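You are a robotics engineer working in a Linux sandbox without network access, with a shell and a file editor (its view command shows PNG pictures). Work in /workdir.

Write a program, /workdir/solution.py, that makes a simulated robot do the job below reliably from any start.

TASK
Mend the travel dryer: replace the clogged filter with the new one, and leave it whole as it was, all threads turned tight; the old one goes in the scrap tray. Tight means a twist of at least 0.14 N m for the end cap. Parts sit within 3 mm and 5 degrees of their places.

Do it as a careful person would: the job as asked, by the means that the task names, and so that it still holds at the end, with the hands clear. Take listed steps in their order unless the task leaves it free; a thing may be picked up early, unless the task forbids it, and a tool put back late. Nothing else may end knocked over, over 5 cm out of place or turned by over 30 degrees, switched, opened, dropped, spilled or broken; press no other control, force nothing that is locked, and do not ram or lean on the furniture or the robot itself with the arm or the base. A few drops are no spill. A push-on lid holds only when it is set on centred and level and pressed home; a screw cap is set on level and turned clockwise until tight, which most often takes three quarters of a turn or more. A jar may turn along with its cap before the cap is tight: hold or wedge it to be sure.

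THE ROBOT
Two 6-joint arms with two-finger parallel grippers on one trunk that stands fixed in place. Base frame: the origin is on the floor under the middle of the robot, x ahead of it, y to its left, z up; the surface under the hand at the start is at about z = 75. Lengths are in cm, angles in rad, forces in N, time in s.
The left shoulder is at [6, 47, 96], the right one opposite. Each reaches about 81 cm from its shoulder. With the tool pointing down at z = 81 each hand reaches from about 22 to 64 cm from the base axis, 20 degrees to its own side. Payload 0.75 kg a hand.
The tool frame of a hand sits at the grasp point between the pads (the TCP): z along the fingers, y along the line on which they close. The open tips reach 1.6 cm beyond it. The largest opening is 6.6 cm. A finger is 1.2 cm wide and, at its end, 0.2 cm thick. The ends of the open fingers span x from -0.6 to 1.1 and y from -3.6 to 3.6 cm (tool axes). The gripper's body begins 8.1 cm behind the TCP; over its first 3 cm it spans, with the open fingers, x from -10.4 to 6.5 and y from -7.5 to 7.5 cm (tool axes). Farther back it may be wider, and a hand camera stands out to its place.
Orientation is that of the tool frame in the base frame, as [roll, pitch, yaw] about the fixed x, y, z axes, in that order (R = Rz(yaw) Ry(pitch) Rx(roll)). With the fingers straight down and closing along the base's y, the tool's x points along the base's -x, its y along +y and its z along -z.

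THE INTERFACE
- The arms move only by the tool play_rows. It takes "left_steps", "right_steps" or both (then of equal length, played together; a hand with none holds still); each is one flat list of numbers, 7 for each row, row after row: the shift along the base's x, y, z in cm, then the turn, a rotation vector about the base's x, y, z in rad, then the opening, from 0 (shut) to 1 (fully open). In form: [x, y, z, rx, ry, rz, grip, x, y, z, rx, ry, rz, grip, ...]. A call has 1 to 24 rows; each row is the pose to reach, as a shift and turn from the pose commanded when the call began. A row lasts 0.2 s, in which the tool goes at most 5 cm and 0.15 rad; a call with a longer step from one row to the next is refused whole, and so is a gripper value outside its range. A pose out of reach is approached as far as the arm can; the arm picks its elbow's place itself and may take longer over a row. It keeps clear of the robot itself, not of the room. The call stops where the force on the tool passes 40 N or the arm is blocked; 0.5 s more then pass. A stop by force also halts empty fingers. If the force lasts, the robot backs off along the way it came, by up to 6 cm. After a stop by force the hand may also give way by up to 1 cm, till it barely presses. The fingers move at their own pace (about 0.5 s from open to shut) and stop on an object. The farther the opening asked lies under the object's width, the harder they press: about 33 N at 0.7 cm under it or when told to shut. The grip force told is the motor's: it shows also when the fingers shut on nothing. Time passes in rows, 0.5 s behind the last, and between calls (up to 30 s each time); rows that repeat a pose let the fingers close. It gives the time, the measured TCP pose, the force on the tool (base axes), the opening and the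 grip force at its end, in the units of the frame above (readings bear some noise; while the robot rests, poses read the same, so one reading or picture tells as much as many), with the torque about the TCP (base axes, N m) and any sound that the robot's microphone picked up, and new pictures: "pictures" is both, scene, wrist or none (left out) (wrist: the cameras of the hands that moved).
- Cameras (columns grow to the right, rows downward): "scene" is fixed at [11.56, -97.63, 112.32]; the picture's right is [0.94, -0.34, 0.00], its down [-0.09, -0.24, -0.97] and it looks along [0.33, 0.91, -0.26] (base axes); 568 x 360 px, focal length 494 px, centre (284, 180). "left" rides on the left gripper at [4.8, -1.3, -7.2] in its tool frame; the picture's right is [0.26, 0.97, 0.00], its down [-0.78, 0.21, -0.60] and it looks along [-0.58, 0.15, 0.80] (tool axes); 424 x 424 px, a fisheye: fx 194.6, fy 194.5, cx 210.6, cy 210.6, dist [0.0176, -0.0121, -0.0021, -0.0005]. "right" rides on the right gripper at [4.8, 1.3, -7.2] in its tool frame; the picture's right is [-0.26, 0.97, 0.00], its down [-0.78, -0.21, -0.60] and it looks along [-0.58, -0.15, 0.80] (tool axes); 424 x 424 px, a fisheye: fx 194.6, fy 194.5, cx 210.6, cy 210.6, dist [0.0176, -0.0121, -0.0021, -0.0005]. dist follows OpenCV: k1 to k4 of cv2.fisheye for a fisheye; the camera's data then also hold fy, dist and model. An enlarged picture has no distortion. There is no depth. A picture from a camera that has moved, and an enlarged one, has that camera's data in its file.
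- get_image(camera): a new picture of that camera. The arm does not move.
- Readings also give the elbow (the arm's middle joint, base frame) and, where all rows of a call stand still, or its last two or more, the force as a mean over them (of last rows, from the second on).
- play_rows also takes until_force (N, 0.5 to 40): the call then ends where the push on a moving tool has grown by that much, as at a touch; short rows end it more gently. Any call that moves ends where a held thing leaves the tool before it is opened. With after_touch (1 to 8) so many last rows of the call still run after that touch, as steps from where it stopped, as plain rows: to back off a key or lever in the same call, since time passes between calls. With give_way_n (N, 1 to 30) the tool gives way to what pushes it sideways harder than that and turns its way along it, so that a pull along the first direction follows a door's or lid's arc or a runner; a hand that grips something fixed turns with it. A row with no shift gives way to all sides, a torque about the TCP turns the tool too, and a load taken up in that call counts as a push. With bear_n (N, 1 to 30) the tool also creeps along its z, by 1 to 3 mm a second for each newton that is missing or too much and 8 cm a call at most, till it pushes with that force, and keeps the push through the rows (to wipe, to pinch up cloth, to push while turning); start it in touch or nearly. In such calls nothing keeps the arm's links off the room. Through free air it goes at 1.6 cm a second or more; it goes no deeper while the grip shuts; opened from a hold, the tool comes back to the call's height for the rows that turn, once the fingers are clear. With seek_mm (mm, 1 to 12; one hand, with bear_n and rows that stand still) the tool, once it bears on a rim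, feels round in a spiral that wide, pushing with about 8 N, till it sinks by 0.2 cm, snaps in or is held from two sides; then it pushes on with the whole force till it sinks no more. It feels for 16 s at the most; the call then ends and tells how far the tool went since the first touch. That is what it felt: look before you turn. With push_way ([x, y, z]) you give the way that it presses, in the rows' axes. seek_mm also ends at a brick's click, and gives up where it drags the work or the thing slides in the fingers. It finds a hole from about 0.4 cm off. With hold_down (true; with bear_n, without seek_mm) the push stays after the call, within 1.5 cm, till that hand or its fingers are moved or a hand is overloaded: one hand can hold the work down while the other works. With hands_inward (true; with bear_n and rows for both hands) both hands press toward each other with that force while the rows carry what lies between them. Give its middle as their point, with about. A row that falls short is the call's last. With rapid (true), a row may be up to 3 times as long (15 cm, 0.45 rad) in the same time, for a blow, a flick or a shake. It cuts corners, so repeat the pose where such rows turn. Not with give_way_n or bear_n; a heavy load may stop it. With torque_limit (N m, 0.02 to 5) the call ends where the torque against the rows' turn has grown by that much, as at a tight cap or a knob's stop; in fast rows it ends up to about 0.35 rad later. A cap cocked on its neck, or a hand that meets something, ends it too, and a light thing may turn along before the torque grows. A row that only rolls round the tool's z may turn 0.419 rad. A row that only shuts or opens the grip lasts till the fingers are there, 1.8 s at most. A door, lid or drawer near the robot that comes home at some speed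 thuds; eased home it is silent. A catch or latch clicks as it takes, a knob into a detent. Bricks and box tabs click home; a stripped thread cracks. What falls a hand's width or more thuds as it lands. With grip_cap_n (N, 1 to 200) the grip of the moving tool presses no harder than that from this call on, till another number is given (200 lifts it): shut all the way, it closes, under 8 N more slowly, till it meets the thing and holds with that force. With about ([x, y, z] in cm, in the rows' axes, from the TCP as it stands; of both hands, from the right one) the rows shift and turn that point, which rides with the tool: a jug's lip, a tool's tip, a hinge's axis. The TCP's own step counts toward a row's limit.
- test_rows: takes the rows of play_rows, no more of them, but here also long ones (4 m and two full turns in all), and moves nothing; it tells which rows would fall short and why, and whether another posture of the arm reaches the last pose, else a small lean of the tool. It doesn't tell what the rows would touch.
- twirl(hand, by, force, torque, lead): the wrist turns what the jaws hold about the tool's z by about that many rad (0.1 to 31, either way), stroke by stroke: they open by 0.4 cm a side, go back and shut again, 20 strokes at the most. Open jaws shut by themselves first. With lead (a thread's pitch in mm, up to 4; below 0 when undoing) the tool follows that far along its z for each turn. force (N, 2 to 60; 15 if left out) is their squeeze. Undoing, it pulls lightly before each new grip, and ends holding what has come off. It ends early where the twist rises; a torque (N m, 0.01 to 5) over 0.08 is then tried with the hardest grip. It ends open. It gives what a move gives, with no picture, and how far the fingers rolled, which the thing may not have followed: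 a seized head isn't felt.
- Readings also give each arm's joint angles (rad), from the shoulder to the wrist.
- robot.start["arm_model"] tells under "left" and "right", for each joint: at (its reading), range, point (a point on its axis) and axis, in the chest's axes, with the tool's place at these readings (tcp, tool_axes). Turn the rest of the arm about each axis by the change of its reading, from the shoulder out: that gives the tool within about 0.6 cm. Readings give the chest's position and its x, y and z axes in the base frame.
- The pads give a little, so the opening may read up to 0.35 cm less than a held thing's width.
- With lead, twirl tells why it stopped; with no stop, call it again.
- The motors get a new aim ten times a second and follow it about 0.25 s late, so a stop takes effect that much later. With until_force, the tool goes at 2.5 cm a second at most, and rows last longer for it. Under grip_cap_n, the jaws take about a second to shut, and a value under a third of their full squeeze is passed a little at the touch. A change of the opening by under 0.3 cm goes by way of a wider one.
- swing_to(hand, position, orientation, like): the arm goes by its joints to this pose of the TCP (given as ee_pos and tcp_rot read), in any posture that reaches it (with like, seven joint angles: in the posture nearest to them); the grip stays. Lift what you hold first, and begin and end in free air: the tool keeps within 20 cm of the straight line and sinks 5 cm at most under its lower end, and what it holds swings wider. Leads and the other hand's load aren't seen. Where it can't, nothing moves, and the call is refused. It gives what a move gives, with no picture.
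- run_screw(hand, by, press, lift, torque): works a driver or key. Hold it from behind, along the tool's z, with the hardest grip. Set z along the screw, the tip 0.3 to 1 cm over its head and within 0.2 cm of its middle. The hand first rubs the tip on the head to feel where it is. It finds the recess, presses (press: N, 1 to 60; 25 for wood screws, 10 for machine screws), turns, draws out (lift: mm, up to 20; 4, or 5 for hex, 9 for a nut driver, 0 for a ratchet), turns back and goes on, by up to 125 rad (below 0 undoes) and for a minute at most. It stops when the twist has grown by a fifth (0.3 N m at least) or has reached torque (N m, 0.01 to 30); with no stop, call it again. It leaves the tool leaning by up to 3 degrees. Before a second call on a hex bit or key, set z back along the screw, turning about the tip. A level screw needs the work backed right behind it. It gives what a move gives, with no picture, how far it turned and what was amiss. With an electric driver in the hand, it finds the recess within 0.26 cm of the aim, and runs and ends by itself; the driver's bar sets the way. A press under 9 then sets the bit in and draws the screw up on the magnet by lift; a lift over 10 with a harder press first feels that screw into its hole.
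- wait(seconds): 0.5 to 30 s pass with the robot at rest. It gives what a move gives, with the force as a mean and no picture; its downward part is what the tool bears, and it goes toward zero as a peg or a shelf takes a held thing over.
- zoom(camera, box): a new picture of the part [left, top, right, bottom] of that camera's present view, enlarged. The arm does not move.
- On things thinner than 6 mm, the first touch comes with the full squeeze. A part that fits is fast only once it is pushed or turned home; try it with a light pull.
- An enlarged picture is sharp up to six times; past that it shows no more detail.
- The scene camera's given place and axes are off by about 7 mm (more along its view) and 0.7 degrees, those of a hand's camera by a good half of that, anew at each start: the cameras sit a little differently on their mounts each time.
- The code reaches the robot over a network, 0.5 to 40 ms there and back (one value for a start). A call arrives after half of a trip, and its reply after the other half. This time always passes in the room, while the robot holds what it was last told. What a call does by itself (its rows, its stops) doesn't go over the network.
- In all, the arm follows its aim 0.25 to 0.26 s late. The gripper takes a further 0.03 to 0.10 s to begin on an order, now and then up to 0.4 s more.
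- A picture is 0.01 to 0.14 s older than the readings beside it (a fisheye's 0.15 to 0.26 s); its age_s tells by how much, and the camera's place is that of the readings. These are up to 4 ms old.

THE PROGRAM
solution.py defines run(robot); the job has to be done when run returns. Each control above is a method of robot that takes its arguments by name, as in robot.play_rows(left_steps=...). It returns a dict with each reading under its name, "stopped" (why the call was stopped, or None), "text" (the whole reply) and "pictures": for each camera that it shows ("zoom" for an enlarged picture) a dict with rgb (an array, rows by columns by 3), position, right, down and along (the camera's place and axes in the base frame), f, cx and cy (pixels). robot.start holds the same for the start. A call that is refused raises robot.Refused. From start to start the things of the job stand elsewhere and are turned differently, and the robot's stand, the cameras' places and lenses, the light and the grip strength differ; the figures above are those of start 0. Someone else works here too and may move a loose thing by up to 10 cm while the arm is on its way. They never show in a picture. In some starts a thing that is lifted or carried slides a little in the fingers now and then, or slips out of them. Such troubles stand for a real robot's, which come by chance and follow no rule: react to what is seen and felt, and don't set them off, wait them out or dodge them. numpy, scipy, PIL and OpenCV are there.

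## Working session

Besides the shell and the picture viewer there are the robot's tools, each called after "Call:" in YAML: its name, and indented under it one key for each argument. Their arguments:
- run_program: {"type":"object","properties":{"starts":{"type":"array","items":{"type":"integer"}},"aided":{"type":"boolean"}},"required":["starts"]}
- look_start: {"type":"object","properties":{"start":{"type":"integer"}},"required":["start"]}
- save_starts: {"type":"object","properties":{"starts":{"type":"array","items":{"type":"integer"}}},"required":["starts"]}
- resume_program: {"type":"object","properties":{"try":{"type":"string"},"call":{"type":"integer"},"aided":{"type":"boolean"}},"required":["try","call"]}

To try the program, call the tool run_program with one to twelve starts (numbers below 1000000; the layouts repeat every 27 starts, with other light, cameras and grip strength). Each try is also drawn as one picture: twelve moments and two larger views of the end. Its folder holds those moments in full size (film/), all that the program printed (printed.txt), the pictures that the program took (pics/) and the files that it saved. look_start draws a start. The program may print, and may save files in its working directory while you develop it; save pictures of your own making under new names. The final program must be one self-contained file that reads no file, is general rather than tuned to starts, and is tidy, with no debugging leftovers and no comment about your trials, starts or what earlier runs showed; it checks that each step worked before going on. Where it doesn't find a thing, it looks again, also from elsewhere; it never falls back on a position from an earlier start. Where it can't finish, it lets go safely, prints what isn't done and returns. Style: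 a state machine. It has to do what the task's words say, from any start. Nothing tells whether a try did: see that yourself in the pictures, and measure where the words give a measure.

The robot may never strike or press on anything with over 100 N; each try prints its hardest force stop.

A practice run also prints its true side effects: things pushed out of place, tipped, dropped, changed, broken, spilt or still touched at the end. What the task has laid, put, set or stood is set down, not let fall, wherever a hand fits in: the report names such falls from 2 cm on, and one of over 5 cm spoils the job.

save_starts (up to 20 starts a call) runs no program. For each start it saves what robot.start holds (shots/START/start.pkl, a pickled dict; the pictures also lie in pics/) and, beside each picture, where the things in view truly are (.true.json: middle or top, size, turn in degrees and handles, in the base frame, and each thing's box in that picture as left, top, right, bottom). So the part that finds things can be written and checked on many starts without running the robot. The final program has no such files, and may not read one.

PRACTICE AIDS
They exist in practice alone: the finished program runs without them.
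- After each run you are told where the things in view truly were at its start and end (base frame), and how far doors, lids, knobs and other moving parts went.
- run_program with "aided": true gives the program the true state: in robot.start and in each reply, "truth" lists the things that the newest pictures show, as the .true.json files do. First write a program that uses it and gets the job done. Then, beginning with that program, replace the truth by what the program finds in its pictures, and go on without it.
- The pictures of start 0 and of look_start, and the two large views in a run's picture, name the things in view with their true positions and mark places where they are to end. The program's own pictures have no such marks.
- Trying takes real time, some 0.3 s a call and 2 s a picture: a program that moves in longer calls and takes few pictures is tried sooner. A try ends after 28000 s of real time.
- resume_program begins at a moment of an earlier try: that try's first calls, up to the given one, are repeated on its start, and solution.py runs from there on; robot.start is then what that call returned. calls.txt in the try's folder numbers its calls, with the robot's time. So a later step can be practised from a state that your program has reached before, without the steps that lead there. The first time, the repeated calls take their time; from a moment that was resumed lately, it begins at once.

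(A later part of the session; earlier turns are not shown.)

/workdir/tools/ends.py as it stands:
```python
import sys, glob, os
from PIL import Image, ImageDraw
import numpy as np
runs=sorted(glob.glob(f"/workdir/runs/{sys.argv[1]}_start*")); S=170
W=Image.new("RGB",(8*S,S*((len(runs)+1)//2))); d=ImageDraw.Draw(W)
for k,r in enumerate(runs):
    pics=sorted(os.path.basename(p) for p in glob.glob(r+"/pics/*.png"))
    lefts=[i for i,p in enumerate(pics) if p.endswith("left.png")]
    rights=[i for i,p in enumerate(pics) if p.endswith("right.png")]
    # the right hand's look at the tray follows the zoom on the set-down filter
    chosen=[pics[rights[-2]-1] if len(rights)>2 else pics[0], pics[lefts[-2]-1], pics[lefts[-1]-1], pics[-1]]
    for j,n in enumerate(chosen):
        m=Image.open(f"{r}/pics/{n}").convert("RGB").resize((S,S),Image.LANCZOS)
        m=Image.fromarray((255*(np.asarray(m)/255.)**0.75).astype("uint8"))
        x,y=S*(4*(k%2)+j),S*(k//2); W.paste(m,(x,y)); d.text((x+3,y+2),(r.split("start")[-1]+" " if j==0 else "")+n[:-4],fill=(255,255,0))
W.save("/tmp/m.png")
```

Call:
run_program:
  starts: [698562,658333,869204,55047,833161,79646,548637,699163,304154,300996,891379,404246]

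```text
start 698562: the program ran to its end; ended at 492 s after 327 calls; force stops 0; side effects: none; picture: runs/061_start698562/film.png
truly, at the start (base frame, cm): cordless travel dryer middle [31.2, 3.7, 83.4], turned -88.0 degrees; new filter middle [28.1, 21.0, 76.5], turned 20.0 degrees; end cap middle [31.1, 7.6, 92.5], turned -88.0 degrees; scrap tray top [31.6, -19.6, 75.4], turned -112.0 degrees; scrap tray middle [31.6, -19.6, 76.4], turned -112.0 degrees; sponge middle [50.0, 25.0, 76.6]; brush-cleaning rake middle [50.1, 8.0, 75.7], turned 10.0 degrees; lilac hairbrush middle [55.6, 16.0, 76.4], turned 3.0 degrees; old toothbrush middle [51.0, 1.5, 75.8], turned -10.0 degrees; hair dryer plug middle [52.8, 47.5, 79.1], turned -90.0 degrees; spray bottle trigger middle [65.3, 49.5, 97.5], turned to -0.0 degrees (shut 0.0, open 20.0); plastic cup middle [65.5, 25.0, 80.0], turned -90.0 degrees
truly, at the end (base frame, cm): cordless travel dryer middle [30.6, 4.1, 83.4], turned -87.0 degrees; end cap middle [30.4, 8.0, 92.5], turned 44.0 degrees; clogged filter middle [31.9, -19.6, 76.9], turned -67.0 degrees; scrap tray top [31.6, -19.6, 75.4], turned -112.0 degrees; scrap tray middle [31.6, -19.6, 76.4], turned -112.0 degrees; sponge middle [50.0, 25.0, 76.6]; hair dryer plug middle [52.8, 47.5, 79.1], turned -90.0 degrees; spray bottle trigger middle [65.3, 49.5, 97.5], turned to -0.0 degrees (shut 0.0, open 20.0); dryer leaflet middle [66.5, -23.5, 88.3], turned -90.0 degrees; brush-cleaning rake middle [50.1, 8.0, 75.7], turned 10.0 degrees; lilac hairbrush middle [55.6, 16.0, 76.4], turned 3.0 degrees
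truly, parts that move: spray bottle trigger turns from 0 (shut) to 20 (open) degrees: -0 at the start, -0 to -0 on the way, -0 at the end; hair dryer switch slides from 0 (shut) to 24 (open) mm: -0 at the start, -0 to -0 on the way, -0 at the end
Done: take out the clogged filter; put it in the scrap tray; put in the new filter and the mesh cage, and turn the end cap tight; take the hands clear

start 658333: the program ran to its end; ended at 451 s after 294 calls; force stops 0; side effects: none; picture: runs/061_start658333/film.png
truly, at the start (base frame, cm): cordless travel dryer middle [36.4, 7.9, 83.4], turned -93.0 degrees; new filter middle [41.4, 24.6, 76.5], turned -98.0 degrees; end cap middle [36.6, 11.7, 92.5], turned -93.0 degrees; scrap tray top [41.1, -17.7, 75.4], turned -61.0 degrees; scrap tray middle [41.1, -17.7, 76.4], turned -61.0 degrees; old toothbrush middle [56.0, 6.5, 75.8], turned -10.0 degrees; brush-cleaning rake middle [55.1, 13.0, 75.7], turned 10.0 degrees; sponge middle [55.0, 30.0, 76.6]
truly, at the end (base frame, cm): cordless travel dryer middle [35.1, 8.1, 83.4], turned -91.0 degrees; end cap middle [35.2, 12.0, 92.5], turned 28.0 degrees; clogged filter middle [41.5, -17.6, 76.9], turned -77.0 degrees; scrap tray top [41.1, -17.7, 75.4], turned -61.0 degrees; scrap tray middle [41.1, -17.7, 76.4], turned -61.0 degrees; sponge middle [55.0, 30.0, 76.6]; brush-cleaning rake middle [55.1, 13.0, 75.7], turned 10.0 degrees; hair dryer plug middle [57.8, 52.5, 79.1], turned -90.0 degrees
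truly, parts that move: spray bottle trigger turns from 0 (shut) to 20 (open) degrees: -0 at the start, -0 to -0 on the way, -0 at the end; top left table drawer slides from 0 (shut) to 344 (open) mm: 0 at the start, 0 to 0 on the way, 0 at the end; centre table drawer slides from 0 (shut) to 344 (open) mm: 0 at the start, 0 to 0 on the way, 0 at the end; hair dryer switch slides from 0 (shut) to 24 (open) mm: -0 at the start, -0 to -0 on the way, -0 at the end; top right table drawer slides from 0 (shut) to 344 (open) mm: 0 at the start, 0 to 0 on the way, 0 at the end
Done: take out the clogged filter; put it in the scrap tray; put in the new filter and the mesh cage, and turn the end cap tight; take the hands clear

start 869204: the program ran to its end; ended at 443 s after 303 calls; force stops 0; side effects: none; picture: runs/061_start869204/film.png
truly, at the start (base frame, cm): cordless travel dryer middle [31.8, 11.8, 83.4], turned -78.0 degrees; new filter middle [30.2, 30.8, 76.5], turned -141.0 degrees; end cap middle [30.9, 15.6, 92.5], turned -78.0 degrees; scrap tray top [34.5, -12.1, 75.4], turned -109.0 degrees; scrap tray middle [34.5, -12.1, 76.4], turned -109.0 degrees; old toothbrush middle [51.0, 11.5, 75.8], turned -10.0 degrees; brush-cleaning rake middle [50.1, 18.0, 75.7], turned 10.0 degrees; dryer leaflet middle [66.5, -13.5, 88.3], turned -90.0 degrees
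truly, at the end (base frame, cm): cordless travel dryer middle [31.1, 12.4, 83.4], turned -76.0 degrees; end cap middle [30.1, 16.2, 92.5], turned 46.0 degrees; clogged filter middle [34.8, -11.8, 76.9], turned -58.0 degrees; scrap tray top [34.5, -12.1, 75.4], turned -109.0 degrees; scrap tray middle [34.5, -12.1, 76.4], turned -109.0 degrees; sponge middle [50.0, 35.0, 76.6]; brush-cleaning rake middle [50.1, 18.0, 75.7], turned 10.0 degrees; lilac hairbrush middle [55.6, 26.0, 76.4], turned 3.0 degrees; old toothbrush middle [51.0, 11.5, 75.8], turned -10.0 degrees; hair dryer plug middle [52.8, 57.5, 79.1], turned -90.0 degrees
truly, parts that move: spray bottle trigger turns from 0 (shut) to 20 (open) degrees: -0 at the start, -0 to -0 on the way, -0 at the end; hair dryer switch slides from 0 (shut) to 24 (open) mm: -0 at the start, -0 to -0 on the way, -0 at the end
Done: take out the clogged filter; put it in the scrap tray; put in the new filter and the mesh cage, and turn the end cap tight; take the hands clear

start 55047: the program ran to its end; ended at 442 s after 287 calls; force stops 0; side effects: none; picture: runs/061_start55047/film.png
truly, at the start (base frame, cm): cordless travel dryer middle [30.1, 4.1, 83.4], turned -116.0 degrees; new filter middle [27.1, 21.3, 76.5], turned -159.0 degrees; end cap middle [31.8, 7.6, 92.5], turned -116.0 degrees; scrap tray top [27.2, -17.5, 75.4], turned -57.0 degrees; scrap tray middle [27.2, -17.5, 76.4], turned -57.0 degrees; sponge middle [50.0, 25.0, 76.6]; brush-cleaning rake middle [50.1, 8.0, 75.7], turned 10.0 degrees; lilac hairbrush middle [55.6, 16.0, 76.4], turned 3.0 degrees; old toothbrush middle [51.0, 1.5, 75.8], turned -10.0 degrees; plastic cup middle [65.5, 25.0, 80.0], turned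 -90.0 degrees; hair dryer plug middle [52.8, 47.5, 79.1], turned -90.0 degrees; spray bottle trigger middle [65.3, 49.5, 97.5], turned to -0.0 degrees (shut 0.0, open 20.0)
truly, at the end (base frame, cm): cordless travel dryer middle [29.2, 4.5, 83.4], turned -116.0 degrees; end cap middle [30.9, 8.0, 92.5], turned 0.0 degrees; clogged filter middle [27.4, -17.1, 76.9], turned -67.0 degrees; scrap tray top [27.2, -17.4, 75.4], turned -57.0 degrees; scrap tray middle [27.2, -17.4, 76.4], turned -57.0 degrees; sponge middle [50.0, 25.0, 76.6]; hair dryer plug middle [52.8, 47.5, 79.1], turned -90.0 degrees; dryer leaflet middle [66.5, -23.5, 88.3], turned -90.0 degrees; brush-cleaning rake middle [50.1, 8.0, 75.7], turned 10.0 degrees; lilac hairbrush middle [55.6, 16.0, 76.4], turned 3.0 degrees
truly, parts that move: spray bottle trigger turns from 0 (shut) to 20 (open) degrees: -0 at the start, -0 to -0 on the way, -0 at the end; hair dryer switch slides from 0 (shut) to 24 (open) mm: -0 at the start, -0 to -0 on the way, -0 at the end
Done: take out the clogged filter; put it in the scrap tray; put in the new filter and the mesh cage, and turn the end cap tight; take the hands clear

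start 833161: the program ran to its end; ended at 469 s after 315 calls; force stops 0; side effects: none; picture: runs/061_start833161/film.png
truly, at the start (base frame, cm): cordless travel dryer middle [35.3, 6.5, 83.4], turned -104.0 degrees; new filter middle [40.2, 25.7, 76.5], turned 86.0 degrees; end cap middle [36.2, 10.3, 92.5], turned -104.0 degrees; scrap tray top [35.9, -14.0, 75.4], turned -66.0 degrees; scrap tray middle [35.9, -14.0, 76.4], turned -66.0 degrees; old toothbrush middle [56.0, 6.5, 75.8], turned -10.0 degrees
truly, at the end (base frame, cm): cordless travel dryer middle [34.0, 7.1, 83.4], turned -102.0 degrees; end cap middle [34.8, 10.9, 92.5], turned 6.0 degrees; clogged filter middle [36.2, -14.0, 76.9], turned -147.0 degrees; scrap tray top [36.0, -13.9, 75.4], turned -66.0 degrees; scrap tray middle [36.0, -13.9, 76.4], turned -66.0 degrees; sponge middle [55.0, 30.0, 76.6]; brush-cleaning rake middle [55.1, 13.0, 75.7], turned 10.0 degrees
truly, parts that move: spray bottle trigger turns from 0 (shut) to 20 (open) degrees: -0 at the start, -0 to -0 on the way, -0 at the end; hair dryer switch slides from 0 (shut) to 24 (open) mm: -0 at the start, -0 to -0 on the way, -0 at the end
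Done: take out the clogged filter; put it in the scrap tray; put in the new filter and the mesh cage, and turn the end cap tight; take the hands clear

start 79646: the program ran to its end; ended at 453 s after 289 calls; force stops 0; side effects: none; picture: runs/061_start79646/film.png
truly, at the start (base frame, cm): cordless travel dryer middle [33.5, 8.3, 83.4], turned -79.0 degrees; new filter middle [36.6, 29.1, 76.5], turned -34.0 degrees; end cap middle [32.8, 12.1, 92.5], turned -79.0 degrees; scrap tray top [40.3, -22.3, 75.4], turned -103.0 degrees; scrap tray middle [40.3, -22.3, 76.4], turned -103.0 degrees; old toothbrush middle [56.0, 1.5, 75.8], turned -10.0 degrees; brush-cleaning rake middle [55.1, 8.0, 75.7], turned 10.0 degrees
truly, at the end (base frame, cm): cordless travel dryer middle [32.6, 8.8, 83.4], turned -77.0 degrees; end cap middle [31.7, 12.6, 92.5], turned 51.0 degrees; clogged filter middle [40.8, -22.4, 76.9], turned -42.0 degrees; scrap tray top [40.3, -22.2, 75.4], turned -103.0 degrees; scrap tray middle [40.3, -22.2, 76.4], turned -103.0 degrees; sponge middle [55.0, 25.0, 76.6]; hair dryer plug middle [57.8, 47.5, 79.1], turned -90.0 degrees
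truly, parts that move: spray bottle trigger turns from 0 (shut) to 20 (open) degrees: -0 at the start, -0 to -0 on the way, -0 at the end; top left table drawer slides from 0 (shut) to 344 (open) mm: 0 at the start, 0 to 0 on the way, 0 at the end; hair dryer switch slides from 0 (shut) to 24 (open) mm: -0 at the start, -0 to -0 on the way, -0 at the end
Done: take out the clogged filter; put it in the scrap tray; put in the new filter and the mesh cage, and turn the end cap tight; take the hands clear

start 548637: the program ran to its end; ended at 749 s after 460 calls; force stops 0; side effects: none; picture: runs/061_start548637/film.png
truly, at the start (base frame, cm): cordless travel dryer middle [24.9, 9.6, 83.4], turned -104.0 degrees; new filter middle [31.1, 28.7, 76.5], turned 22.0 degrees; end cap middle [25.8, 13.4, 92.5], turned -104.0 degrees; scrap tray top [34.7, -16.1, 75.4], turned -79.0 degrees; scrap tray middle [34.7, -16.1, 76.4], turned -79.0 degrees; old toothbrush middle [51.0, 6.5, 75.8], turned -10.0 degrees; brush-cleaning rake middle [50.1, 13.0, 75.7], turned 10.0 degrees; sponge middle [50.0, 30.0, 76.6]
truly, at the end (base frame, cm): cordless travel dryer middle [23.1, 10.0, 83.4], turned -101.0 degrees; end cap middle [23.9, 13.8, 92.5], turned 145.0 degrees; clogged filter middle [35.3, -15.5, 76.9], turned -65.0 degrees; scrap tray top [34.7, -16.1, 75.4], turned -79.0 degrees; scrap tray middle [34.7, -16.1, 76.4], turned -79.0 degrees; sponge middle [50.0, 30.0, 76.6]; hair dryer plug middle [52.8, 52.5, 79.1], turned -90.0 degrees; brush-cleaning rake middle [50.1, 13.0, 75.7], turned 10.0 degrees; lilac hairbrush middle [55.6, 21.0, 76.4], turned 3.0 degrees; plastic cup middle [65.5, 30.0, 80.0], turned -90.0 degrees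; old toothbrush middle [51.0, 6.5, 75.8], turned -10.0 degrees; dryer leaflet middle [67.3, -18.6, 88.3], turned -90.0 degrees
truly, parts that move: spray bottle trigger turns from 0 (shut) to 20 (open) degrees: -0 at the start, -0 to -0 on the way, -0 at the end; hair dryer switch slides from 0 (shut) to 24 (open) mm: -0 at the start, -0 to -0 on the way, -0 at the end
Done: take out the clogged filter; put it in the scrap tray; put in the new filter and the mesh cage, and turn the end cap tight; take the hands clear

start 699163: the program ran to its end; ended at 441 s after 271 calls; force stops 0; side effects: none; picture: runs/061_start699163/film.png
truly, at the start (base frame, cm): cordless travel dryer middle [32.6, 9.4, 83.4], turned -86.0 degrees; new filter middle [31.0, 28.5, 76.5], turned 12.0 degrees; end cap middle [32.3, 13.3, 92.5], turned -86.0 degrees; scrap tray top [35.3, -14.0, 75.4], turned -65.0 degrees; scrap tray middle [35.3, -14.0, 76.4], turned -65.0 degrees; old toothbrush middle [51.0, 6.5, 75.8], turned -10.0 degrees; brush-cleaning rake middle [50.1, 13.0, 75.7], turned 10.0 degrees; sponge middle [50.0, 30.0, 76.6]; spray bottle trigger middle [65.3, 54.5, 97.5], turned to -0.0 degrees (shut 0.0, open 20.0); hair dryer plug middle [52.8, 52.5, 79.1], turned -90.0 degrees
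truly, at the end (base frame, cm): cordless travel dryer middle [31.9, 10.1, 83.4], turned -85.0 degrees; end cap middle [31.6, 13.9, 92.5], turned 61.0 degrees; clogged filter middle [35.8, -14.0, 76.9], turned -133.0 degrees; scrap tray top [35.3, -14.0, 75.4], turned -65.0 degrees; scrap tray middle [35.3, -14.0, 76.4], turned -65.0 degrees; sponge middle [50.0, 30.0, 76.6]; hair dryer plug middle [52.8, 52.5, 79.1], turned -90.0 degrees; brush-cleaning rake middle [50.1, 13.0, 75.7], turned 10.0 degrees; lilac hairbrush middle [55.6, 21.0, 76.4], turned 3.0 degrees; dryer leaflet middle [66.5, -18.5, 88.3], turned -90.0 degrees; plastic cup middle [65.5, 30.0, 80.0], turned -90.0 degrees; old toothbrush middle [51.0, 6.5, 75.8], turned -10.0 degrees
truly, parts that move: spray bottle trigger turns from 0 (shut) to 20 (open) degrees: -0 at the start, -0 to -0 on the way, -0 at the end; hair dryer switch slides from 0 (shut) to 24 (open) mm: -0 at the start, -0 to -0 on the way, -0 at the end
Done: take out the clogged filter; put it in the scrap tray; put in the new filter and the mesh cage, and turn the end cap tight; take the hands clear

start 304154: the program ran to its end; ended at 432 s after 276 calls; force stops 0; side effects: none; picture: runs/061_start304154/film.png
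truly, at the start (base frame, cm): cordless travel dryer middle [32.2, 12.9, 83.4], turned -55.0 degrees; new filter middle [41.6, 40.0, 76.5], turned 177.0 degrees; end cap middle [30.0, 16.1, 92.5], turned -55.0 degrees; scrap tray top [33.9, -10.6, 75.4], turned -110.0 degrees; pink hairbrush middle [67.9, -51.8, 76.4], turned -5.0 degrees; mint hairbrush middle [67.6, -39.8, 76.4], turned 6.0 degrees; flat hair tangle middle [71.7, -39.5, 78.2]; top right table drawer middle [40.6, -49.4, 61.9], slid to 0.0 (shut 0.0, open 34.4); long hair tangle middle [72.4, -51.7, 78.2]; round hair tangle middle [75.6, -38.8, 78.2]
truly, at the end (base frame, cm): cordless travel dryer middle [31.0, 13.6, 83.4], turned -55.0 degrees; end cap middle [28.7, 16.8, 92.5], turned 70.0 degrees; clogged filter middle [33.8, -10.4, 76.9], turned -33.0 degrees; scrap tray top [33.9, -10.6, 75.4], turned -110.0 degrees; scrap tray middle [33.9, -10.6, 76.4], turned -110.0 degrees; sponge middle [55.0, 35.0, 76.6]; brush-cleaning rake middle [55.1, 18.0, 75.7], turned 10.0 degrees; old toothbrush middle [56.0, 11.5, 75.8], turned -10.0 degrees
truly, parts that move: top right table drawer slides from 0 (shut) to 344 (open) mm: 0 at the start, 0 to 0 on the way, 0 at the end; top left table drawer slides from 0 (shut) to 344 (open) mm: 0 at the start, 0 to 0 on the way, 0 at the end; centre table drawer slides from 0 (shut) to 344 (open) mm: 0 at the start, 0 to 0 on the way, 0 at the end; spray bottle trigger turns from 0 (shut) to 20 (open) degrees: -0 at the start, -0 to -0 on the way, -0 at the end; hair dryer switch slides from 0 (shut) to 24 (open) mm: -0 at the start, -0 to -0 on the way, -0 at the end
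Done: take out the clogged filter; put it in the scrap tray; put in the new filter and the mesh cage, and turn the end cap tight; take the hands clear

start 300996: the program ran to its end; ended at 441 s after 270 calls; force stops 0; side effects: none; picture: runs/061_start300996/film.png
truly, at the start (base frame, cm): cordless travel dryer middle [28.4, 1.4, 83.4], turned -80.0 degrees; new filter middle [37.6, 24.1, 76.5], turned -123.0 degrees; end cap middle [27.7, 5.2, 92.5], turned -80.0 degrees; scrap tray top [39.0, -20.8, 75.4], turned -61.0 degrees; scrap tray middle [39.0, -20.8, 76.4], turned -61.0 degrees; sponge middle [50.0, 20.0, 76.6]; old toothbrush middle [51.0, -3.5, 75.8], turned -10.0 degrees; spray bottle trigger middle [65.3, 44.5, 97.5], turned to -0.0 degrees (shut 0.0, open 20.0); hair dryer plug middle [52.8, 42.5, 79.1], turned -90.0 degrees; brush-cleaning rake middle [50.1, 3.0, 75.7], turned 10.0 degrees; lilac hairbrush middle [55.6, 11.0, 76.4], turned 3.0 degrees; plastic cup middle [65.5, 20.0, 80.0], turned -90.0 degrees
truly, at the end (base frame, cm): cordless travel dryer middle [27.9, 1.9, 83.4], turned -79.0 degrees; end cap middle [27.2, 5.7, 92.5], turned 31.0 degrees; clogged filter middle [39.3, -20.2, 76.9], turned -127.0 degrees; scrap tray top [39.0, -20.7, 75.4], turned -61.0 degrees; scrap tray middle [39.0, -20.7, 76.4], turned -61.0 degrees; hair dryer plug middle [52.8, 42.5, 79.1], turned -90.0 degrees; sponge middle [50.0, 20.0, 76.6]; dryer leaflet middle [66.5, -28.5, 88.3], turned -90.0 degrees
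truly, parts that move: spray bottle trigger turns from 0 (shut) to 20 (open) degrees: -0 at the start, -0 to -0 on the way, -0 at the end; hair dryer switch slides from 0 (shut) to 24 (open) mm: -0 at the start, -0 to -0 on the way, -0 at the end
Done: take out the clogged filter; put it in the scrap tray; put in the new filter and the mesh cage, and turn the end cap tight; take the hands clear

start 891379: the program ran to its end; ended at 488 s after 310 calls; force stops 0; side effects: none; picture: runs/061_start891379/film.png
truly, at the start (base frame, cm): cordless travel dryer middle [29.1, -0.6, 83.4], turned -128.0 degrees; new filter middle [26.1, 15.6, 76.5], turned -76.0 degrees; end cap middle [31.5, 2.5, 92.5], turned -128.0 degrees; scrap tray top [31.1, -22.4, 75.4], turned -68.0 degrees; sponge middle [50.0, 20.0, 76.6]; scrap tray middle [31.1, -22.4, 76.4], turned -68.0 degrees; brush-cleaning rake middle [50.1, 3.0, 75.7], turned 10.0 degrees; lilac hairbrush middle [55.6, 11.0, 76.4], turned 3.0 degrees; old toothbrush middle [51.0, -3.5, 75.8], turned -10.0 degrees; hair dryer plug middle [52.8, 42.5, 79.1], turned -90.0 degrees; plastic cup middle [65.5, 20.0, 80.0], turned -90.0 degrees
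truly, at the end (base frame, cm): cordless travel dryer middle [28.6, -0.2, 83.4], turned -124.0 degrees; end cap middle [30.8, 3.0, 92.5], turned -5.0 degrees; clogged filter middle [31.4, -22.1, 76.9], turned -105.0 degrees; scrap tray top [31.1, -22.4, 75.4], turned -68.0 degrees; scrap tray middle [31.1, -22.4, 76.4], turned -68.0 degrees; hair dryer plug middle [52.8, 42.5, 79.1], turned -90.0 degrees; sponge middle [50.0, 20.0, 76.6]; dryer leaflet middle [66.5, -28.5, 88.3], turned -90.0 degrees
truly, parts that move: spray bottle trigger turns from 0 (shut) to 20 (open) degrees: -0 at the start, -0 to -0 on the way, -0 at the end; hair dryer switch slides from 0 (shut) to 24 (open) mm: -0 at the start, -0 to -0 on the way, -0 at the end
Trouble: the new filter is not under the left hand
Done: take out the clogged filter; put it in the scrap tray; put in the new filter and the mesh cage, and turn the end cap tight; take the hands clear

start 404246: the program ran to its end; ended at 441 s after 283 calls; force stops 0; side effects: none; picture: runs/061_start404246/film.png
truly, at the start (base frame, cm): cordless travel dryer middle [31.8, 2.6, 83.4], turned -101.0 degrees; new filter middle [40.5, 24.9, 76.5], turned 145.0 degrees; end cap middle [32.5, 6.5, 92.5], turned -101.0 degrees; scrap tray top [35.5, -21.3, 75.4], turned -122.0 degrees; scrap tray middle [35.5, -21.3, 76.4], turned -122.0 degrees; sponge middle [50.0, 20.0, 76.6]; hair dryer plug middle [52.8, 42.5, 79.1], turned -90.0 degrees; spray bottle trigger middle [65.3, 44.5, 97.5], turned to -0.0 degrees (shut 0.0, open 20.0); old toothbrush middle [51.0, -3.5, 75.8], turned -10.0 degrees; lilac hairbrush middle [55.6, 11.0, 76.4], turned 3.0 degrees; brush-cleaning rake middle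 [50.1, 3.0, 75.7], turned 10.0 degrees; plastic cup middle [65.5, 20.0, 80.0], turned -90.0 degrees
truly, at the end (base frame, cm): cordless travel dryer middle [31.0, 3.1, 83.4], turned -100.0 degrees; end cap middle [31.7, 7.0, 92.5], turned 8.0 degrees; clogged filter middle [36.3, -20.8, 76.9], turned -63.0 degrees; scrap tray top [35.5, -21.3, 75.4], turned -122.0 degrees; scrap tray middle [35.5, -21.3, 76.4], turned -122.0 degrees; hair dryer plug middle [52.8, 42.5, 79.1], turned -90.0 degrees; sponge middle [50.0, 20.0, 76.6]; dryer leaflet middle [66.5, -28.5, 88.3], turned -90.0 degrees
truly, parts that move: spray bottle trigger turns from 0 (shut) to 20 (open) degrees: -0 at the start, -0 to -0 on the way, -0 at the end; centre table drawer slides from 0 (shut) to 344 (open) mm: 0 at the start, 0 to 0 on the way, 0 at the end; middle left table drawer slides from 0 (shut) to 344 (open) mm: 0 at the start, 0 to 0 on the way, 0 at the end; hair dryer switch slides from 0 (shut) to 24 (open) mm: -0 at the start, -0 to -0 on the way, -0 at the end
Done: take out the clogged filter; put it in the scrap tray; put in the new filter and the mesh cage, and turn the end cap tight; take the hands clear
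```

```bash
cd /workdir && cmp solution.py /tmp/solution_061.py && wc solution.py && ls src tools && python3 tools/ends.py 061
```

```text
 1648  9204 79514 solution.py
src:
a_geom.py
b_arm.py
base0.py
c_vision.py
d_things.py
dbg.py
drops.py
e_eye.py
exp1.py
exp10.py
exp11.py
exp12.py
exp13.py
exp14.py
exp15.py
exp16.py
exp17.py
exp18.py
exp2.py
exp3.py
exp4.py
exp5.py
exp6.py
exp7.py
exp8.py
exp9.py
expc.py
f_hand.py
g_bench.py
h_moves.py
i_job.py

tools:
b.sh
calls.py
capfit0.py
clasps.py
dev.py
digest.py
dryertest.py
ends.py
final.py
fitfinger.py
fits.py
kin.py
knocks.py
layouts.py
lifts.py
mont.py
moved.py
pics.sh
refit.py
robust.py
seats.py
slides.py
strip.py
sub.py
vis0.py
```

```bash
cd /workdir && cat runs/061_start548637/printed.txt; wc -l runs/061_start548637/calls.txt; ls runs/061_start548637/pics | wc -l; ls runs/061_start548637
```

```text
Done: take out the clogged filter; put it in the scrap tray; put in the new filter and the mesh cage, and turn the end cap tight; take the hands clear
460 runs/061_start548637/calls.txt
272
calls.txt
film
film.png
pics
printed.txt
solution.py
```

View /tmp/m.png

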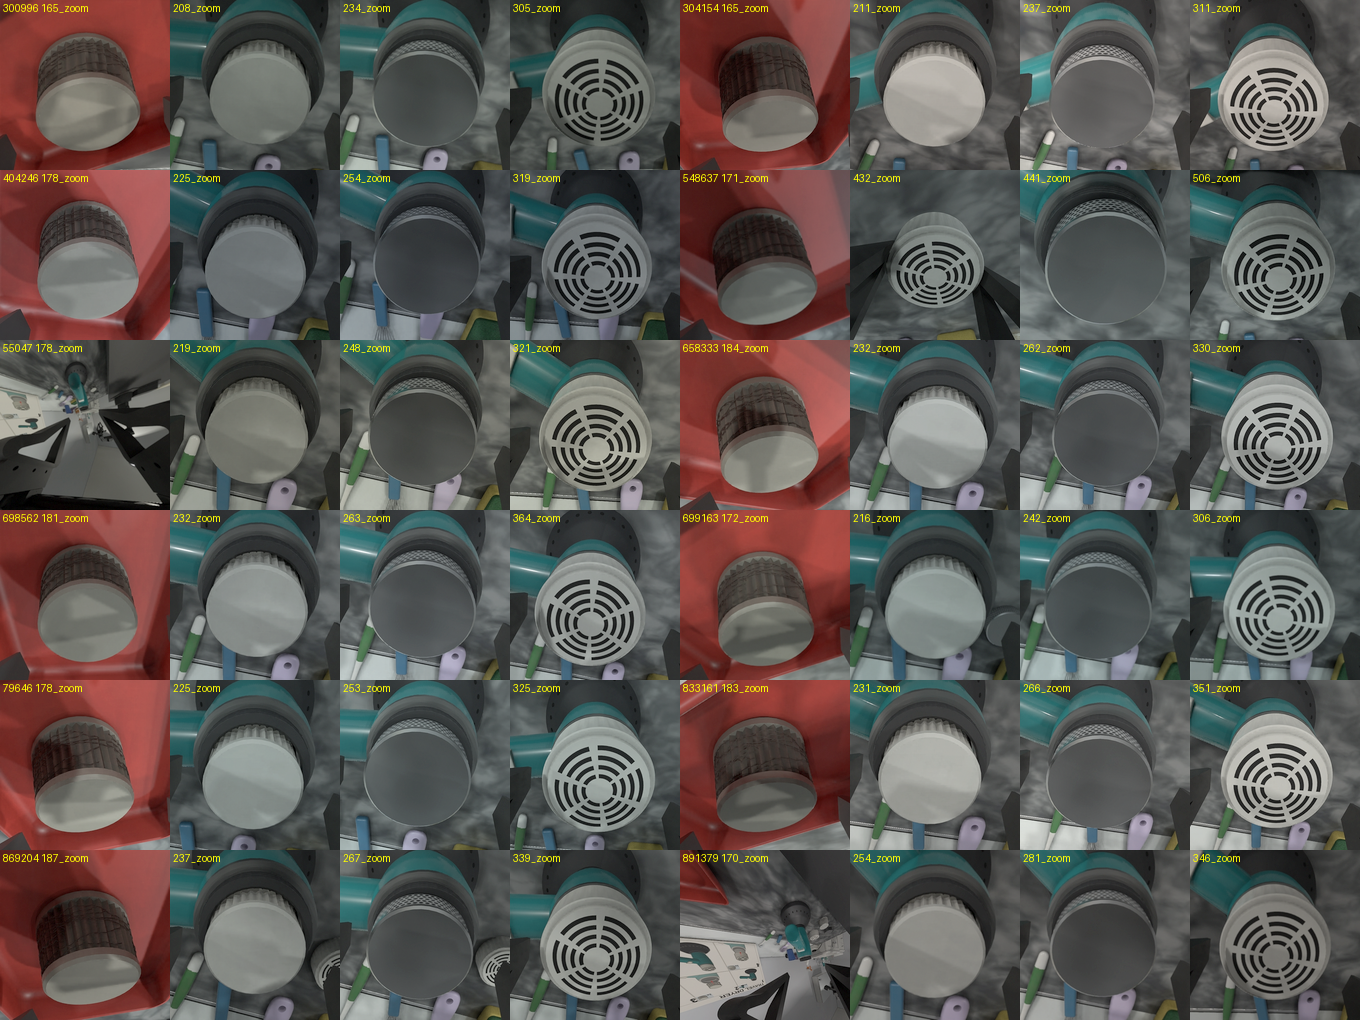

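```bash
cd /workdir && cut -c1-170 runs/061_start548637/calls.txt | sed -n 230,460p
```

```text
230 328.8 s play_rows
231 331.3 s play_rows
232 333.8 s play_rows
233 333.8 s zoom
234 335.9 s play_rows
235 335.9 s zoom
236 338.1 s play_rows
237 338.1 s zoom
238 339.8 s play_rows
239 339.8 s zoom
240 343.0 s play_rows
241 343.0 s zoom
242 345.0 s play_rows
243 346.6 s play_rows
244 346.6 s zoom
245 348.2 s play_rows
246 348.2 s zoom
247 351.5 s play_rows
248 351.5 s zoom
249 354.1 s play_rows
250 359.1 s play_rows
251 363.6 s play_rows
252 367.1 s play_rows
253 368.4 s play_rows
254 370.7 s play_rows
255 374.4 s play_rows
256 375.9 s play_rows
257 375.9 s zoom
258 377.6 s play_rows
259 377.6 s zoom
260 380.4 s play_rows
261 380.4 s zoom
262 382.0 s play_rows
263 382.0 s zoom
264 383.4 s play_rows
265 388.1 s play_rows
266 392.0 s play_rows
267 397.1 s play_rows
268 402.7 s play_rows
269 404.0 s play_rows
270 406.3 s play_rows
271 410.0 s play_rows
272 411.5 s play_rows
273 411.5 s zoom
274 414.6 s play_rows
275 414.6 s zoom
276 416.2 s play_rows
277 416.2 s zoom
278 417.6 s play_rows
279 423.9 s play_rows
280 430.2 s play_rows
281 431.7 s play_rows
282 432.6 s play_rows
283 433.5 s play_rows
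284 434.4 s play_rows
285 435.3 s play_rows
286 436.2 s play_rows
287 437.5 s play_rows
288 439.9 s play_rows
289 441.2 s play_rows
290 441.2 s zoom
291 442.9 s play_rows
292 442.9 s get_image
293 442.9 s zoom
294 445.8 s play_rows
295 447.7 s play_rows
296 447.7 s zoom
297 450.5 s play_rows
298 450.5 s zoom
299 452.1 s play_rows
300 452.1 s zoom
301 453.7 s play_rows
302 453.7 s zoom
303 455.1 s play_rows
304 457.1 s play_rows
305 459.0 s play_rows
306 460.9 s play_rows
307 462.8 s play_rows
308 464.9 s play_rows
309 467.0 s play_rows
310 469.7 s play_rows
311 472.1 s play_rows
312 474.4 s play_rows
313 476.7 s play_rows
314 479.0 s play_rows
315 481.3 s play_rows
316 483.6 s play_rows
317 485.9 s play_rows
318 487.9 s play_rows
319 489.8 s play_rows
320 491.7 s play_rows
321 493.8 s play_rows
322 496.3 s play_rows
323 498.4 s play_rows
324 499.7 s play_rows
325 502.0 s play_rows
326 505.7 s play_rows
327 507.2 s play_rows
328 507.2 s zoom
329 508.8 s play_rows
330 508.9 s zoom
331 511.7 s play_rows
332 511.7 s zoom
333 513.1 s play_rows
334 515.0 s play_rows
335 516.9 s play_rows
336 518.8 s play_rows
337 520.7 s play_rows
338 522.8 s play_rows
339 524.7 s play_rows
340 527.0 s play_rows
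341 529.4 s play_rows
342 531.7 s play_rows
343 534.0 s play_rows
344 536.3 s play_rows
345 538.6 s play_rows
346 540.9 s play_rows
347 543.2 s play_rows
348 545.1 s play_rows
349 547.0 s play_rows
350 549.1 s play_rows
351 551.1 s play_rows
352 553.4 s play_rows
353 555.5 s play_rows
354 556.6 s play_rows
355 558.9 s play_rows
356 562.4 s play_rows
357 563.9 s play_rows
358 563.9 s zoom
359 565.6 s play_rows
360 565.6 s zoom
361 568.4 s play_rows
362 568.4 s zoom
363 569.8 s play_rows
364 571.7 s play_rows
365 573.6 s play_rows
366 575.5 s play_rows
367 577.5 s play_rows
368 579.6 s play_rows
369 581.5 s play_rows
370 583.8 s play_rows
371 586.1 s play_rows
372 588.5 s play_rows
373 590.8 s play_rows
374 592.7 s play_rows
375 594.8 s play_rows
376 596.7 s play_rows
377 598.6 s play_rows
378 600.4 s play_rows
379 600.4 s zoom
380 601.6 s play_rows
381 604.6 s play_rows
382 604.6 s get_image
383 607.6 s play_rows
384 607.6 s zoom
385 609.8 s play_rows
386 612.3 s play_rows
387 613.6 s play_rows
388 616.0 s play_rows
389 618.4 s play_rows
390 620.7 s play_rows
391 621.8 s play_rows
392 621.9 s get_image
393 621.9 s zoom
394 623.5 s play_rows
395 625.8 s play_rows
396 627.9 s play_rows
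397 627.9 s get_image
398 627.9 s zoom
399 629.9 s play_rows
400 630.0 s zoom
401 633.0 s play_rows
402 633.0 s zoom
403 634.4 s play_rows
404 636.1 s play_rows
405 638.4 s play_rows
406 640.7 s play_rows
407 640.7 s zoom
408 642.8 s play_rows
409 642.8 s zoom
410 645.0 s play_rows
411 645.1 s zoom
412 648.3 s play_rows
413 648.3 s zoom
414 651.0 s play_rows
415 655.7 s play_rows
416 659.6 s play_rows
417 663.1 s play_rows
418 664.9 s play_rows
419 667.2 s play_rows
420 670.7 s play_rows
421 672.2 s play_rows
422 672.2 s zoom
423 673.8 s play_rows
424 673.8 s zoom
425 676.6 s play_rows
426 676.6 s zoom
427 678.0 s play_rows
428 683.1 s play_rows
429 690.6 s play_rows
430 694.6 s play_rows
431 699.7 s play_rows
432 701.0 s play_rows
433 703.3 s play_rows
434 706.9 s play_rows
435 708.4 s play_rows
436 708.4 s zoom
437 711.4 s play_rows
438 711.4 s zoom
439 713.0 s play_rows
440 713.0 s zoom
441 714.4 s play_rows
442 719.5 s play_rows
443 726.2 s play_rows
444 727.3 s play_rows
445 728.2 s play_rows
446 729.1 s play_rows
447 730.0 s play_rows
448 730.9 s play_rows
449 731.8 s play_rows
450 732.7 s play_rows
451 733.6 s play_rows
452 734.8 s play_rows
453 737.1 s play_rows
454 738.3 s play_rows
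455 738.3 s zoom
456 740.9 s play_rows
457 742.2 s play_rows
458 744.1 s play_rows
459 746.0 s play_rows
460 749.0 s swing_to
```

```bash
cd /workdir && cat src/i_job.py
```

```text
class Job(Worker):
    """The state machine. Each state does one step, checks it, and names the next."""

    MOST_TROUBLES = 8
    MISHAPS = (Trouble, ValueError, cv2.error)

    def __init__(self, robot):
        super().__init__(robot)
        self.emptied = self.scrapped = self.mended = False
        self.strokes = 0

    def prepare(self):
        self.calibrate(self.right)
        self.rest(self.right)
        self.calibrate(self.left)
        return self.take_stock

    def take_stock(self):
        """Finds the dryer and the new filter, and frees the hands."""
        self.find_dryer()
        if self.left.load:
            self.park()
        if self.right.load:
            return self.scrap_old_filter
        if self.mended:
            return self.finish
        if not self.emptied and NEW_FILTER not in self.on_table:
            self.find_part(self.left, NEW_FILTER)
        return self.inspect

    def inspect(self):
        """Looks how far the dryer is taken apart, and goes on from there."""
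        topmost, fit = self.topmost()
        askew = fit.lean > 6 or fit.position[2] > self.neck_height + topmost.seat + 1.0
        if askew and self.strokes and topmost is not BORE:
            return self.clear_askew_part
        return self.state_for(topmost)

    def state_for(self, topmost):
        if self.emptied or topmost is BORE:
            return {BORE: self.insert_new_filter, SEATED_FILTER: self.put_cage_back,
                    CAGE: self.put_cap_back, CAP: self.tighten_cap}[topmost]
        return {CAP: self.unscrew_cap, CAGE: self.remove_cage, SEATED_FILTER: self.remove_old_filter}[topmost]

    def clear_askew_part(self):
        """Sets an askew filter straight in the neck; an askew cap or cage goes on the table."""
        self.hold()
        topmost, fit = self.topmost()
        if topmost is SEATED_FILTER:
            self.lift_askew(NEW_FILTER if self.emptied else OLD_FILTER, topmost, fit)
            self.put_on_dryer()
            self.left.let_go()
        elif topmost is not BORE:
            self.lift_askew(topmost, topmost, fit)
            self.park()
            return self.inspect
        return self.state_for(topmost)

    def unscrew_cap(self):
        hand = self.left
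        self.hold()
        top, _ = self.over_dryer(hand, CAP)
        if not self.strokes:
            self.note_neck(top - CAP.seat * UP)
        for _ in range(6):
            self.take_cap(top, -self.STROKE)
            self.strokes += 1
            if self.strokes <= 2:
                self.turn_cap(2 * self.STROKE)
            elif self.strokes > 3 and self.cap_comes_off() or self.draw_cap():
                self.lift_off(hand, CAGE)
                hand.roll_to(0.9)
                self.park()
                return self.inspect
            top = hand.load_pose()[0]
            hand.let_go()
        raise Trouble("the end cap does not come off")

    def remove_cage(self):
        hand = self.left
        self.hold()
        self.grip_on_dryer(hand, CAGE, CAGE)
        self.note_neck(hand.neck)
        self.lift_off(hand, SEATED_FILTER)
        self.park()
        return self.remove_old_filter

    def remove_old_filter(self):
        hand = self.right
        self.rest(self.left)
        self.release()
        self.find_tray()
        hand.neck = self.left.neck
        self.grip_on_dryer(hand, OLD_FILTER, SEATED_FILTER)
        self.lift_off(hand, BORE)
        return self.scrap_old_filter

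    def scrap_old_filter(self):
        hand = self.right
        self.travel(hand, *hand.pose_for_load(self.tray + 9.0 * UP, self.setting_rotation(hand, self.tray)))
        if not self.see_tray(hand.eye.look()):
            self.find_tray()
        top = self.on_table[OLD_FILTER] = self.set_down(hand, self.tray)
        stands = hand.see(OLD_FILTER, top)
        hand.move(hand.position + 8.0 * UP, within=1.0)
        if not (stands and self.see_tray(hand.eye.look()) and apart(top, self.tray) < 3.2):
            raise Trouble("the clogged filter does not stand in the tray")
        self.scrapped = True
        self.rest(hand)
        return self.finish if self.mended else self.insert_new_filter

    def fetch_old_filter(self):
        """Picks up the clogged filter where it has come to stand beside the tray."""
        self.find_tray()
        self.find_part(self.right, OLD_FILTER)
        self.scrapped = apart(self.on_table[OLD_FILTER], self.tray) < 5.0
        if self.scrapped:
            return self.finish
        self.lift_from_table(self.right, OLD_FILTER)
        return self.scrap_old_filter

    def insert_new_filter(self):
        self.hold()
        if self.topmost()[0] is not BORE:
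            raise Trouble("the dryer's neck is not empty")
        self.emptied = True
        self.lift_from_table(self.left, NEW_FILTER)
        self.put_on_dryer()
        self.left.let_go()
        if not self.sits_right(SEATED_FILTER):
            raise Trouble("the new filter does not sit right")
        return self.put_cage_back

    def put_cage_back(self):
        self.lift_from_table(self.left, CAGE)
        self.put_on_dryer()
        self.left.let_go()
        if not self.sits_right(CAGE):
            raise Trouble("the mesh cage does not sit right")
        return self.put_cap_back

    def put_cap_back(self):
        self.lift_from_table(self.left, CAP)
        self.put_on_dryer()
        return self.tighten_cap

    def tighten_cap(self):
        hand = self.left
        self.hold()
        top = None if hand.load else self.over_dryer(hand, CAP)[0]
        for _ in range(6):
            if not hand.load:
                self.take_cap(top, self.STROKE)
            stopped = not self.turn_cap(-hand.angles[5] - self.STROKE, torque_limit=self.TIGHT)
            tight, top = stopped and self.cap_is_tight(), hand.load_pose()[0]
            hand.let_go()
            if tight:
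                hand.roll_to(0.9)
                self.mended = self.sits_right(CAP)
                return self.finish if self.mended else self.unscrew_cap
        raise Trouble("the end cap does not get tight")

    def finish(self):
        self.rest(self.left)
        self.release()
        self.rest(self.right)
        return None if self.scrapped else self.fetch_old_filter

    def recover(self):
        """Takes the hands away from the work; a part that is in its place on the dryer stays there."""
        for hand in (self.left, self.right):
            if hand is self.right and self.way_back:
                self.release()
            elif not hand.load:
                hand.set_opening(FULL_OPENING)
            elif hand.load_is_home():
                hand.let_go()
            hand.glide(hand.position + 5.0 * UP, hand.rotation, pace=0.8)
            self.rest(hand)
        return self.take_stock

    def give_up(self):
        """Sets down what the hands hold and takes them clear."""
        steps = [self.park] if self.left.load else []
        steps += [self.scrap_old_filter] if self.right.load else []
        for step in steps + [self.recover]:
            try:
                step()
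            except self.MISHAPS as trouble:
                print("Trouble:", trouble)

    def work(self):
        state, troubles = self.prepare, 0
        while state and troubles < self.MOST_TROUBLES:
            try:
                state = state()
            except self.MISHAPS as trouble:
                print("Trouble:", trouble)
                state, troubles = self.recover, troubles + 1
        if state:
            self.give_up()
        goals = (("take out the clogged filter", self.emptied or self.scrapped),
                 ("put it in the scrap tray", self.scrapped),
                 ("put in the new filter and the mesh cage, and turn the end cap tight", self.mended),
                 ("take the hands clear", state is None))
        print("Not done:" if state else "Done:", "; ".join(goal for goal, done in goals if not (state and done)))


def run(robot):
    Job(robot).work()
```

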